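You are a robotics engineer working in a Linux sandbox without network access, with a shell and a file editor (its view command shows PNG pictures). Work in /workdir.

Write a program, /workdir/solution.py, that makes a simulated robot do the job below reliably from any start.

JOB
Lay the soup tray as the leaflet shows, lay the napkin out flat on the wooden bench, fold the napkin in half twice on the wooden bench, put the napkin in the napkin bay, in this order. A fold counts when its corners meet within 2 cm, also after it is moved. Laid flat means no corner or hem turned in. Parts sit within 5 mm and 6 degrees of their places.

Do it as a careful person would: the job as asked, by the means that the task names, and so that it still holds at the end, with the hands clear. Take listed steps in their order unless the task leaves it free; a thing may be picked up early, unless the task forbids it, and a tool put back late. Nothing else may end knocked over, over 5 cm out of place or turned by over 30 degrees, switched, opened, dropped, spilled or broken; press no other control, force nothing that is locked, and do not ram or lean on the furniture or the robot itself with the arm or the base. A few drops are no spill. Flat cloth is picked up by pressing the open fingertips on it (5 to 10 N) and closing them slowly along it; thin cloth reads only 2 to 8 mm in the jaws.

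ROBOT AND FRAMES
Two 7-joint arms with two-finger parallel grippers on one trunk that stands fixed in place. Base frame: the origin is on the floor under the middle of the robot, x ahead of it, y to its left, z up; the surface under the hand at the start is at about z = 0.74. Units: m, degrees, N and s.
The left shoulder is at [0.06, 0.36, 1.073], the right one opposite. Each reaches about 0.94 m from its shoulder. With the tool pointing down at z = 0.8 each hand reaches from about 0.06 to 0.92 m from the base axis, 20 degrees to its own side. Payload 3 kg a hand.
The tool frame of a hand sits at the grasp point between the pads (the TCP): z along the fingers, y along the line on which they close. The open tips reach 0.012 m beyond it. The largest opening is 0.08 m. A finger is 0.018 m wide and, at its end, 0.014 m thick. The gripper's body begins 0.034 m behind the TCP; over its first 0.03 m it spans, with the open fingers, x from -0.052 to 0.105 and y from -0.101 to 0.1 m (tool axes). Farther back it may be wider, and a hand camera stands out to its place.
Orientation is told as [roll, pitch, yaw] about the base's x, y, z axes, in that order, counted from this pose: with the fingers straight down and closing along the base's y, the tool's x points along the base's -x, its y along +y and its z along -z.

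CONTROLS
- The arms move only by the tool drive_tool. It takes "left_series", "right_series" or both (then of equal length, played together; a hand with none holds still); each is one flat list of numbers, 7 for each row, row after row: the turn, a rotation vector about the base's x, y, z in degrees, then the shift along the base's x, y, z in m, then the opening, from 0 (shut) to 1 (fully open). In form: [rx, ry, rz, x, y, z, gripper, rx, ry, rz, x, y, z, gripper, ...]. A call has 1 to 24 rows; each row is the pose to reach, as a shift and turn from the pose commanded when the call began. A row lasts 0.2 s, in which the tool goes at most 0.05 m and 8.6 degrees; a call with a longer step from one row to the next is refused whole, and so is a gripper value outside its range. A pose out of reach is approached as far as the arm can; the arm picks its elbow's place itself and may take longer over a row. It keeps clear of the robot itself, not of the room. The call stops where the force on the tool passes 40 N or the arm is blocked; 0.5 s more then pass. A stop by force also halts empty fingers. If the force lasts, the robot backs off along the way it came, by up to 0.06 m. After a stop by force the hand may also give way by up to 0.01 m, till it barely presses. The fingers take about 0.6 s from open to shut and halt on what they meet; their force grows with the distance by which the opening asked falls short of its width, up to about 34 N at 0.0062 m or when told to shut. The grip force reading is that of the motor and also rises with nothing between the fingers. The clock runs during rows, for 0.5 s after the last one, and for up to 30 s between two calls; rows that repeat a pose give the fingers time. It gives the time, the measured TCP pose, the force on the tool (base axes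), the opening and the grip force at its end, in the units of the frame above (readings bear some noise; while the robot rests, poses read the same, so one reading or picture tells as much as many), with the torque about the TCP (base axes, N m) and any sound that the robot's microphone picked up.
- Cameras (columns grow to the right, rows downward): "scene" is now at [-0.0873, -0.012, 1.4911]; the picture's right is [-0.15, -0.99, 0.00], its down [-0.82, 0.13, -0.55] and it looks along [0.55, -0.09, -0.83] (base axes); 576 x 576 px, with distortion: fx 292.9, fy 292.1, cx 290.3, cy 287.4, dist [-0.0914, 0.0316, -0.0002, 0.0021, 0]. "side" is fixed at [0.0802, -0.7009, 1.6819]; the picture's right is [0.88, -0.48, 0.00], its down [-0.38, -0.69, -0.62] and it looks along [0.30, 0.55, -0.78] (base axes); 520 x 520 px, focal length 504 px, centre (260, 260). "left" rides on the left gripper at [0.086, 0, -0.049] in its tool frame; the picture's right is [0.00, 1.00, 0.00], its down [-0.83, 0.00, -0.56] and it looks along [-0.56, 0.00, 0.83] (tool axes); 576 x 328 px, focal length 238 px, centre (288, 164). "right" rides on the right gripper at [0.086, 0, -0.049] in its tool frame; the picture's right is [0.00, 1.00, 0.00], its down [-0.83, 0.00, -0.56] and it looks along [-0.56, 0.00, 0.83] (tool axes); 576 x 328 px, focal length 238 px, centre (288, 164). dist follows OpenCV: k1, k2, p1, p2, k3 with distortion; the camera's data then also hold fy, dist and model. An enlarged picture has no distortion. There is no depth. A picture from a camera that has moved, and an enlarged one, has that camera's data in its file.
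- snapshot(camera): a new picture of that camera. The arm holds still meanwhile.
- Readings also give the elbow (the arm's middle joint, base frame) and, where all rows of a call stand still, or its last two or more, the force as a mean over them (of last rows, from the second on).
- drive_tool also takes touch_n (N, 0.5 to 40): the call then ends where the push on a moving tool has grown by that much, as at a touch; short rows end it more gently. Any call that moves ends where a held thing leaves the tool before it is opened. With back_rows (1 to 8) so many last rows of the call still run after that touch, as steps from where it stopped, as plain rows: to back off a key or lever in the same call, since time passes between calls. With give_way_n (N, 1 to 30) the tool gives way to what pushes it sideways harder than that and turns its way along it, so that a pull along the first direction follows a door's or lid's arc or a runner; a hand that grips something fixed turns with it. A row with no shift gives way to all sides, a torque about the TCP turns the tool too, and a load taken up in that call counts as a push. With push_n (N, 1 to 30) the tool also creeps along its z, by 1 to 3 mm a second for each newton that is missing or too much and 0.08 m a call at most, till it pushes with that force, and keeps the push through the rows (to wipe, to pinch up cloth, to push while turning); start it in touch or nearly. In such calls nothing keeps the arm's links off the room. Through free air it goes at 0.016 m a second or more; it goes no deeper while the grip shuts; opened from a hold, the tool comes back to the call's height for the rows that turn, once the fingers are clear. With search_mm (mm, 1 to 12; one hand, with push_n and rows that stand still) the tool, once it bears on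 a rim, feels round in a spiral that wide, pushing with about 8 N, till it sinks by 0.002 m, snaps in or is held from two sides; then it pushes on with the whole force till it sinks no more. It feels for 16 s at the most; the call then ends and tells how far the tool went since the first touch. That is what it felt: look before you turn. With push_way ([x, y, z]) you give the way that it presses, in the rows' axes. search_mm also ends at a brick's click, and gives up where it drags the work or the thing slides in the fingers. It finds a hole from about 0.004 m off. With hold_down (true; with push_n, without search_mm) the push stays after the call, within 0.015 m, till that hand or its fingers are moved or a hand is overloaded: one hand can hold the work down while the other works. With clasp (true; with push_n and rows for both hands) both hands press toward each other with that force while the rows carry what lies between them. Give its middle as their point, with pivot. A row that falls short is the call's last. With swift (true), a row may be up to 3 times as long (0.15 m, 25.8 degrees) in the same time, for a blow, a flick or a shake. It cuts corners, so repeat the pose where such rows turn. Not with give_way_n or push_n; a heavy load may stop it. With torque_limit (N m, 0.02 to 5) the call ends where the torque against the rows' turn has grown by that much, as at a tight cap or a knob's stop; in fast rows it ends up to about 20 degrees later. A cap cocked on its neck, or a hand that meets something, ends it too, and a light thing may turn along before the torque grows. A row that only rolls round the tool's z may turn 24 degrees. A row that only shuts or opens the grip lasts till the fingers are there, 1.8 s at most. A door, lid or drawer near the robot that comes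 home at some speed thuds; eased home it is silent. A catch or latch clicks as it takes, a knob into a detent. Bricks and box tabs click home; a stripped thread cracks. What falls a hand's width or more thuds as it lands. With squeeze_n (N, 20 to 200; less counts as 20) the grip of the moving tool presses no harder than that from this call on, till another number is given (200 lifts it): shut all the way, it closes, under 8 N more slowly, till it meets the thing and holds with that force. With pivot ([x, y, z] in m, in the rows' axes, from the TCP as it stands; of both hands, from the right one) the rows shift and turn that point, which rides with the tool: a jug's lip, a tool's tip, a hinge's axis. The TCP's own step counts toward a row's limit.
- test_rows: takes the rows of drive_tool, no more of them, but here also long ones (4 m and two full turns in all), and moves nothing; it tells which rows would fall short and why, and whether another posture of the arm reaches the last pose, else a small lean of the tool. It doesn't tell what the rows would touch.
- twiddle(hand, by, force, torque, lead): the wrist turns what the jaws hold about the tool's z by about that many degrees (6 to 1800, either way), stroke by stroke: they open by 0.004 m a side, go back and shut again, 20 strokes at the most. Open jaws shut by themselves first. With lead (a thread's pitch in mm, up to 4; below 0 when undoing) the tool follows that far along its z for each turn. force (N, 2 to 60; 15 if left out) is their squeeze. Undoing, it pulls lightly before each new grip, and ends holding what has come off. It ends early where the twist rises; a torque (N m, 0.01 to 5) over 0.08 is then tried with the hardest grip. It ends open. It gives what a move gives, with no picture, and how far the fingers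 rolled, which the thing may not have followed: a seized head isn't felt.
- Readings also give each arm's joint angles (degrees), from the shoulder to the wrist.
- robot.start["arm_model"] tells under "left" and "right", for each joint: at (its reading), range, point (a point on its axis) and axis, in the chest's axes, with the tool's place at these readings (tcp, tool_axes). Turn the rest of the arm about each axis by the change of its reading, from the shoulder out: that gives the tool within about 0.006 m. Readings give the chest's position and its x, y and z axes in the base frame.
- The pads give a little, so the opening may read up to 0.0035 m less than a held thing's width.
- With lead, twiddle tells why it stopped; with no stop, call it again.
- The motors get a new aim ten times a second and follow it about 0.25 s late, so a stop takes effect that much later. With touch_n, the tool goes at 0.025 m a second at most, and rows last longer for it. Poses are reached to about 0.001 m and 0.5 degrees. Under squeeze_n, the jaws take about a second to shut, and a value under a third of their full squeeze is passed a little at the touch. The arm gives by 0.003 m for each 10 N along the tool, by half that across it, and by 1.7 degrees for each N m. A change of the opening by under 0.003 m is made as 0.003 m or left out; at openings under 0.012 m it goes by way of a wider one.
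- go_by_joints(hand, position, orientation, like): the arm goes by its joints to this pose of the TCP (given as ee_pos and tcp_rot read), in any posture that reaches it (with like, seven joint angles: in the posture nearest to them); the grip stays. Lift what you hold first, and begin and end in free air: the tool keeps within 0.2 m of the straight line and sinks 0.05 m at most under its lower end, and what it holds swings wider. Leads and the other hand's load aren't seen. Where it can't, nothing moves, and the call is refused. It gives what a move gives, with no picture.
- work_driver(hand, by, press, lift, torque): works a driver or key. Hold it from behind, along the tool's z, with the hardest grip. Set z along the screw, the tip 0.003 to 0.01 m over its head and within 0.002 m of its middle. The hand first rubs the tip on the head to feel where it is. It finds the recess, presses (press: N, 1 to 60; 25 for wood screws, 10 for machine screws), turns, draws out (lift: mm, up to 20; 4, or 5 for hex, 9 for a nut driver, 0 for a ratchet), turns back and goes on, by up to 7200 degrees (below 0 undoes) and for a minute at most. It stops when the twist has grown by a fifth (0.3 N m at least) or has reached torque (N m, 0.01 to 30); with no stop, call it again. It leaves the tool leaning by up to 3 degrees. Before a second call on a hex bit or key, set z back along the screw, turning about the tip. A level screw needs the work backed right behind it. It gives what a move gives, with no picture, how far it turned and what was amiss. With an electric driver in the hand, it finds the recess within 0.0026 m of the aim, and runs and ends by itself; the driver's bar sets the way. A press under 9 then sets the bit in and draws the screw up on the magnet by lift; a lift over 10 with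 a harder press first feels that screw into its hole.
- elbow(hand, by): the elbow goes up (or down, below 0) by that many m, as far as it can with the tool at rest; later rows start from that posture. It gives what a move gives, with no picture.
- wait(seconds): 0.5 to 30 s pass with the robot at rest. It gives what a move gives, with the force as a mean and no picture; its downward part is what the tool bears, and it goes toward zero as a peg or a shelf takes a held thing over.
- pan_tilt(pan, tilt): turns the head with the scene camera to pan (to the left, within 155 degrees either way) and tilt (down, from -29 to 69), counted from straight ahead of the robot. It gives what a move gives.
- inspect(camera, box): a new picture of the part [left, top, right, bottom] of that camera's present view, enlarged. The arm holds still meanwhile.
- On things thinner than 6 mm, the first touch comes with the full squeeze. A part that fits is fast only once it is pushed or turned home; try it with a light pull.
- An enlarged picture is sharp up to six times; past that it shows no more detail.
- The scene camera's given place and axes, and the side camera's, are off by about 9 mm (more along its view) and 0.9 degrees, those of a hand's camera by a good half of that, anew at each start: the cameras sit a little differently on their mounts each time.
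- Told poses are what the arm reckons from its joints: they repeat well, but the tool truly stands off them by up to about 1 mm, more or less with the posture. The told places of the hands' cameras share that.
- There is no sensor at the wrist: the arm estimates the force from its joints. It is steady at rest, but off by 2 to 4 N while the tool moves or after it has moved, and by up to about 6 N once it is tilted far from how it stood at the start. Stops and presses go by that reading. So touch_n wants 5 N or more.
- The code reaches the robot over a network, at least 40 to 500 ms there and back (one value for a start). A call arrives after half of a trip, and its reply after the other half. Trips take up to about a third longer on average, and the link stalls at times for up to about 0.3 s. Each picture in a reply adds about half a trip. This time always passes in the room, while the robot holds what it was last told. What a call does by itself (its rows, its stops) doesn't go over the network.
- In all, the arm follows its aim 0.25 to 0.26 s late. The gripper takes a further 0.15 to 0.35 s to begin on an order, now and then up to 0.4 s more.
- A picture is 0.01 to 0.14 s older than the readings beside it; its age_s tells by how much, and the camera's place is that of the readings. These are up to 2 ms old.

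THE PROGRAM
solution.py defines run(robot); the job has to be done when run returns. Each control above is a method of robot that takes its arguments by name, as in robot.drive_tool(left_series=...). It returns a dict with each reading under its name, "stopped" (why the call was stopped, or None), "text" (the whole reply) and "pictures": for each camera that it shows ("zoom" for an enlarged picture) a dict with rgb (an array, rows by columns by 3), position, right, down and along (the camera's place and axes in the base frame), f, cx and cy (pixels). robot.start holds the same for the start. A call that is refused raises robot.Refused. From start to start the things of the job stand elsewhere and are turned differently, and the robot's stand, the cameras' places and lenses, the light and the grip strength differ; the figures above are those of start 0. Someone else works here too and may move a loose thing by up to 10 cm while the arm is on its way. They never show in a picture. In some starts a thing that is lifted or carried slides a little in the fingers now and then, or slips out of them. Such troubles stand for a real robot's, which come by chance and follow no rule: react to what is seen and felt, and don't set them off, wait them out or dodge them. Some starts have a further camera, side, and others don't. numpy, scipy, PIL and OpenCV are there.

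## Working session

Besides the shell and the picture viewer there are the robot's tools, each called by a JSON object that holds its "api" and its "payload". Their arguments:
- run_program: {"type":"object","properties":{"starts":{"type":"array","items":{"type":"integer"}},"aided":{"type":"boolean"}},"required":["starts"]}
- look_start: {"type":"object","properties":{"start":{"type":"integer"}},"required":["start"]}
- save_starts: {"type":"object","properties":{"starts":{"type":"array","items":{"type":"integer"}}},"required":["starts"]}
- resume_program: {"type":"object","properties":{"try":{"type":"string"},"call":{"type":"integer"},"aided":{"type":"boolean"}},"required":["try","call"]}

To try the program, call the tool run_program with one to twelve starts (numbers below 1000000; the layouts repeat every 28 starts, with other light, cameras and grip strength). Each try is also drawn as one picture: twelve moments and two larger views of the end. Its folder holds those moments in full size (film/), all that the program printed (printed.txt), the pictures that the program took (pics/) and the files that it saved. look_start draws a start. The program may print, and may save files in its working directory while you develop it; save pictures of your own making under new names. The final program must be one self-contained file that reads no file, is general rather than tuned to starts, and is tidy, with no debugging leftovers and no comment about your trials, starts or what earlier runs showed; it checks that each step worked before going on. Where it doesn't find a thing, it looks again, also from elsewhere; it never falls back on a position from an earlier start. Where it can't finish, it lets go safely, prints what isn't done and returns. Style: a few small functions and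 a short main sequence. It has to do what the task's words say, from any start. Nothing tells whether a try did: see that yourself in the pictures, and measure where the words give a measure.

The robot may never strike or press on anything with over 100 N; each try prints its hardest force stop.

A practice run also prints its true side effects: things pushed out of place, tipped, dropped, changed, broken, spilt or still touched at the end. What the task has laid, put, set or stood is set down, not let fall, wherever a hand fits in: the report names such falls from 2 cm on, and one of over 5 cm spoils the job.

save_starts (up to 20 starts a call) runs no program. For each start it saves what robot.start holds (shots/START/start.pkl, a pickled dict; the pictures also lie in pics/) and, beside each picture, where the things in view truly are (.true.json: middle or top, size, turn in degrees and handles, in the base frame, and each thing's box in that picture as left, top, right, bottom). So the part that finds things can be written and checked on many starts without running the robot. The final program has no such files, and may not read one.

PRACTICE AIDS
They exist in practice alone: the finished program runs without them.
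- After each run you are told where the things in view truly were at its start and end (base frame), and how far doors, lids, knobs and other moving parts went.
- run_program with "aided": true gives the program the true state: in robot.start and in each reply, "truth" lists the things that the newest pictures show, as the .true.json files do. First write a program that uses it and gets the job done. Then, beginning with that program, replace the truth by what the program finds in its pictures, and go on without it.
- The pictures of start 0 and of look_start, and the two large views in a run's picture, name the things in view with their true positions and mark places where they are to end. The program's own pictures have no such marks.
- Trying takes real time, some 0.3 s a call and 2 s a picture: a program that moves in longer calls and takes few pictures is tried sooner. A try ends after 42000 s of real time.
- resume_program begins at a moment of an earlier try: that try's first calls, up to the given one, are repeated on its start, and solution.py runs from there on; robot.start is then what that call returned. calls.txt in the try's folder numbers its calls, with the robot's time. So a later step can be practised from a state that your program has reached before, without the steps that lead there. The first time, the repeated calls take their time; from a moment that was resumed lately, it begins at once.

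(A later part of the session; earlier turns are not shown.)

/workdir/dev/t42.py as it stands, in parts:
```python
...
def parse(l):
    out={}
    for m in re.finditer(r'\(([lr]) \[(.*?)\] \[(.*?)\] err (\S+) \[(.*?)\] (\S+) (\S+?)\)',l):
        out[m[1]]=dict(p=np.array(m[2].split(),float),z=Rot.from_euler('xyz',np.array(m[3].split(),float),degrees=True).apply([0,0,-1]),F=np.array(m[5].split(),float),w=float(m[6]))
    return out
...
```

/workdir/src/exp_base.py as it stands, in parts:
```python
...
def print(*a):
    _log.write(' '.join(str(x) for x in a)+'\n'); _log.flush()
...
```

View /workdir/view/a.png

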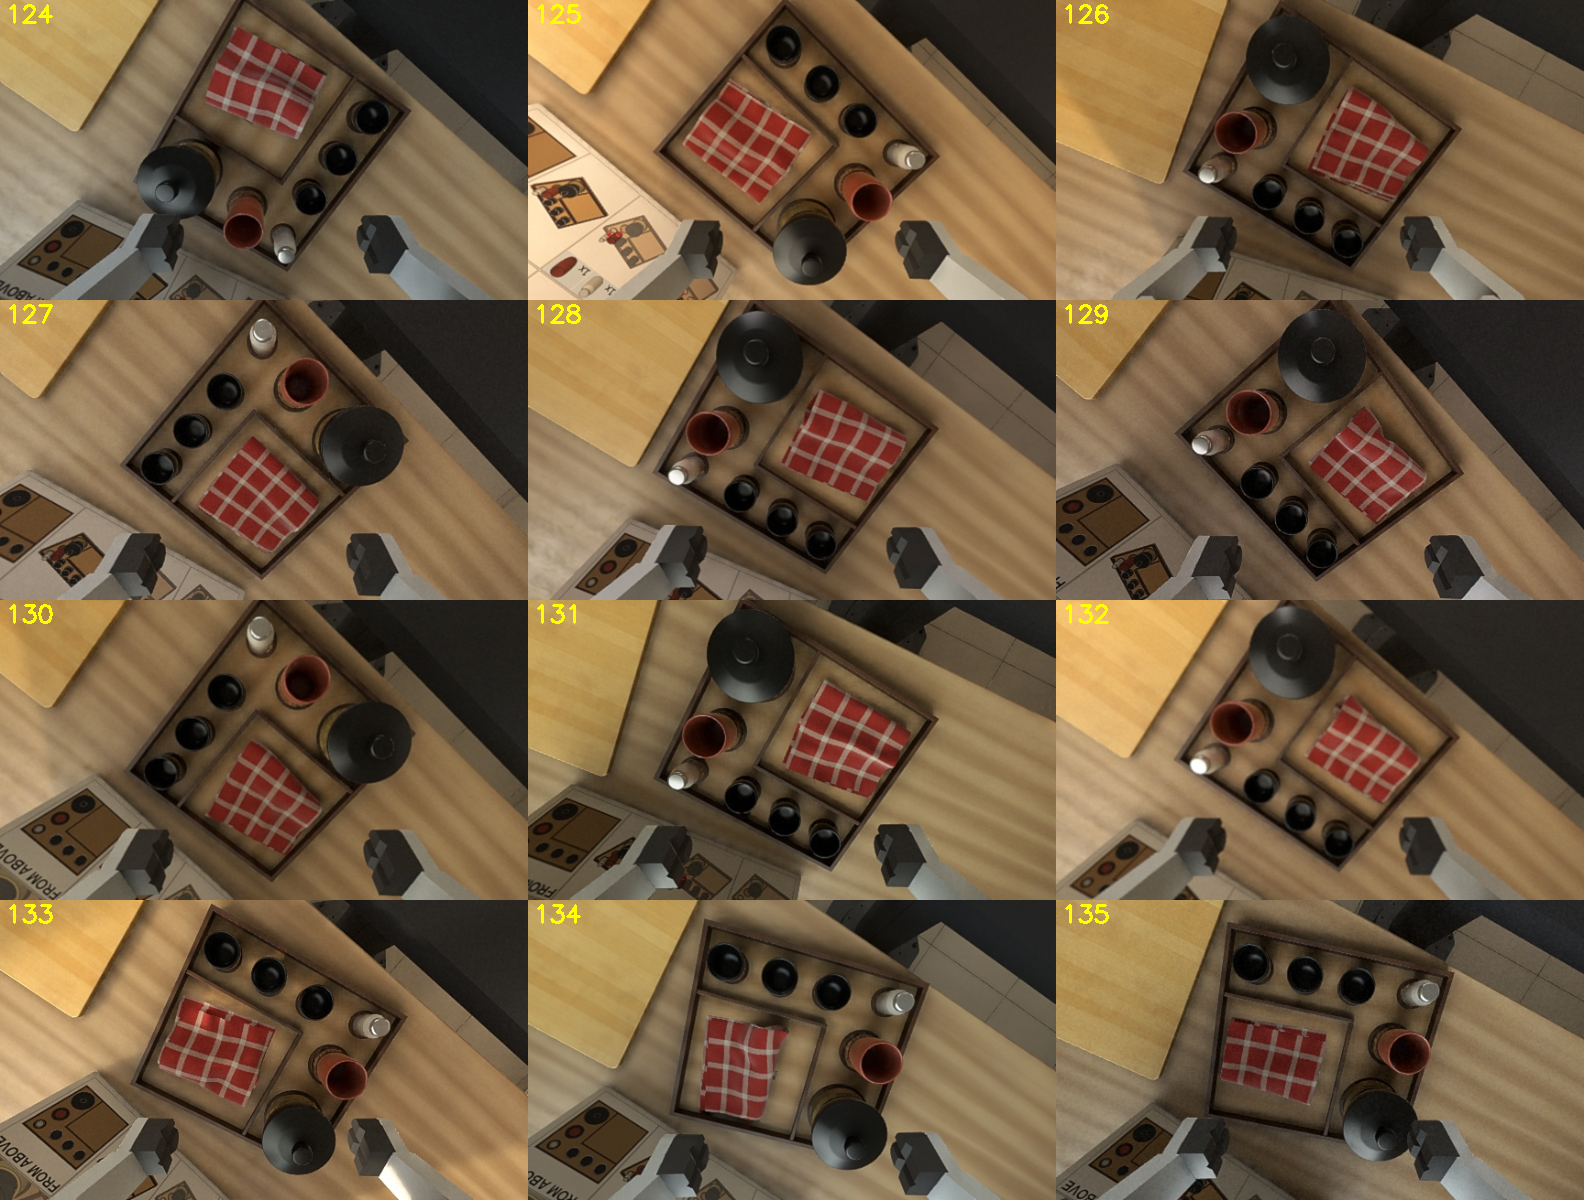

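```bash
cd /workdir && cmp solution.py final_119.py && echo same && wc solution.py && python3 -c "import ast;ast.parse(open('solution.py').read());print('parses')" && grep -nE "open\(|truth|pickle|imwrite|\.save\(|np\.load|start [0-9]|run [0-9]" solution.py | head -20; ls -t | head -30
```

```text
same
  2193  15430 118874 solution.py
parses
dev
runs
final_119.py
part_119
solution.py
part_115
final_115.py
part_113
part_111
final_111.py
tools
part
part_101
view001.pkl
part_097
part_083
part_081
build.py
part_073
view
part_072
part_068
src
__pycache__
shots
pics
start0
mk.sh
```

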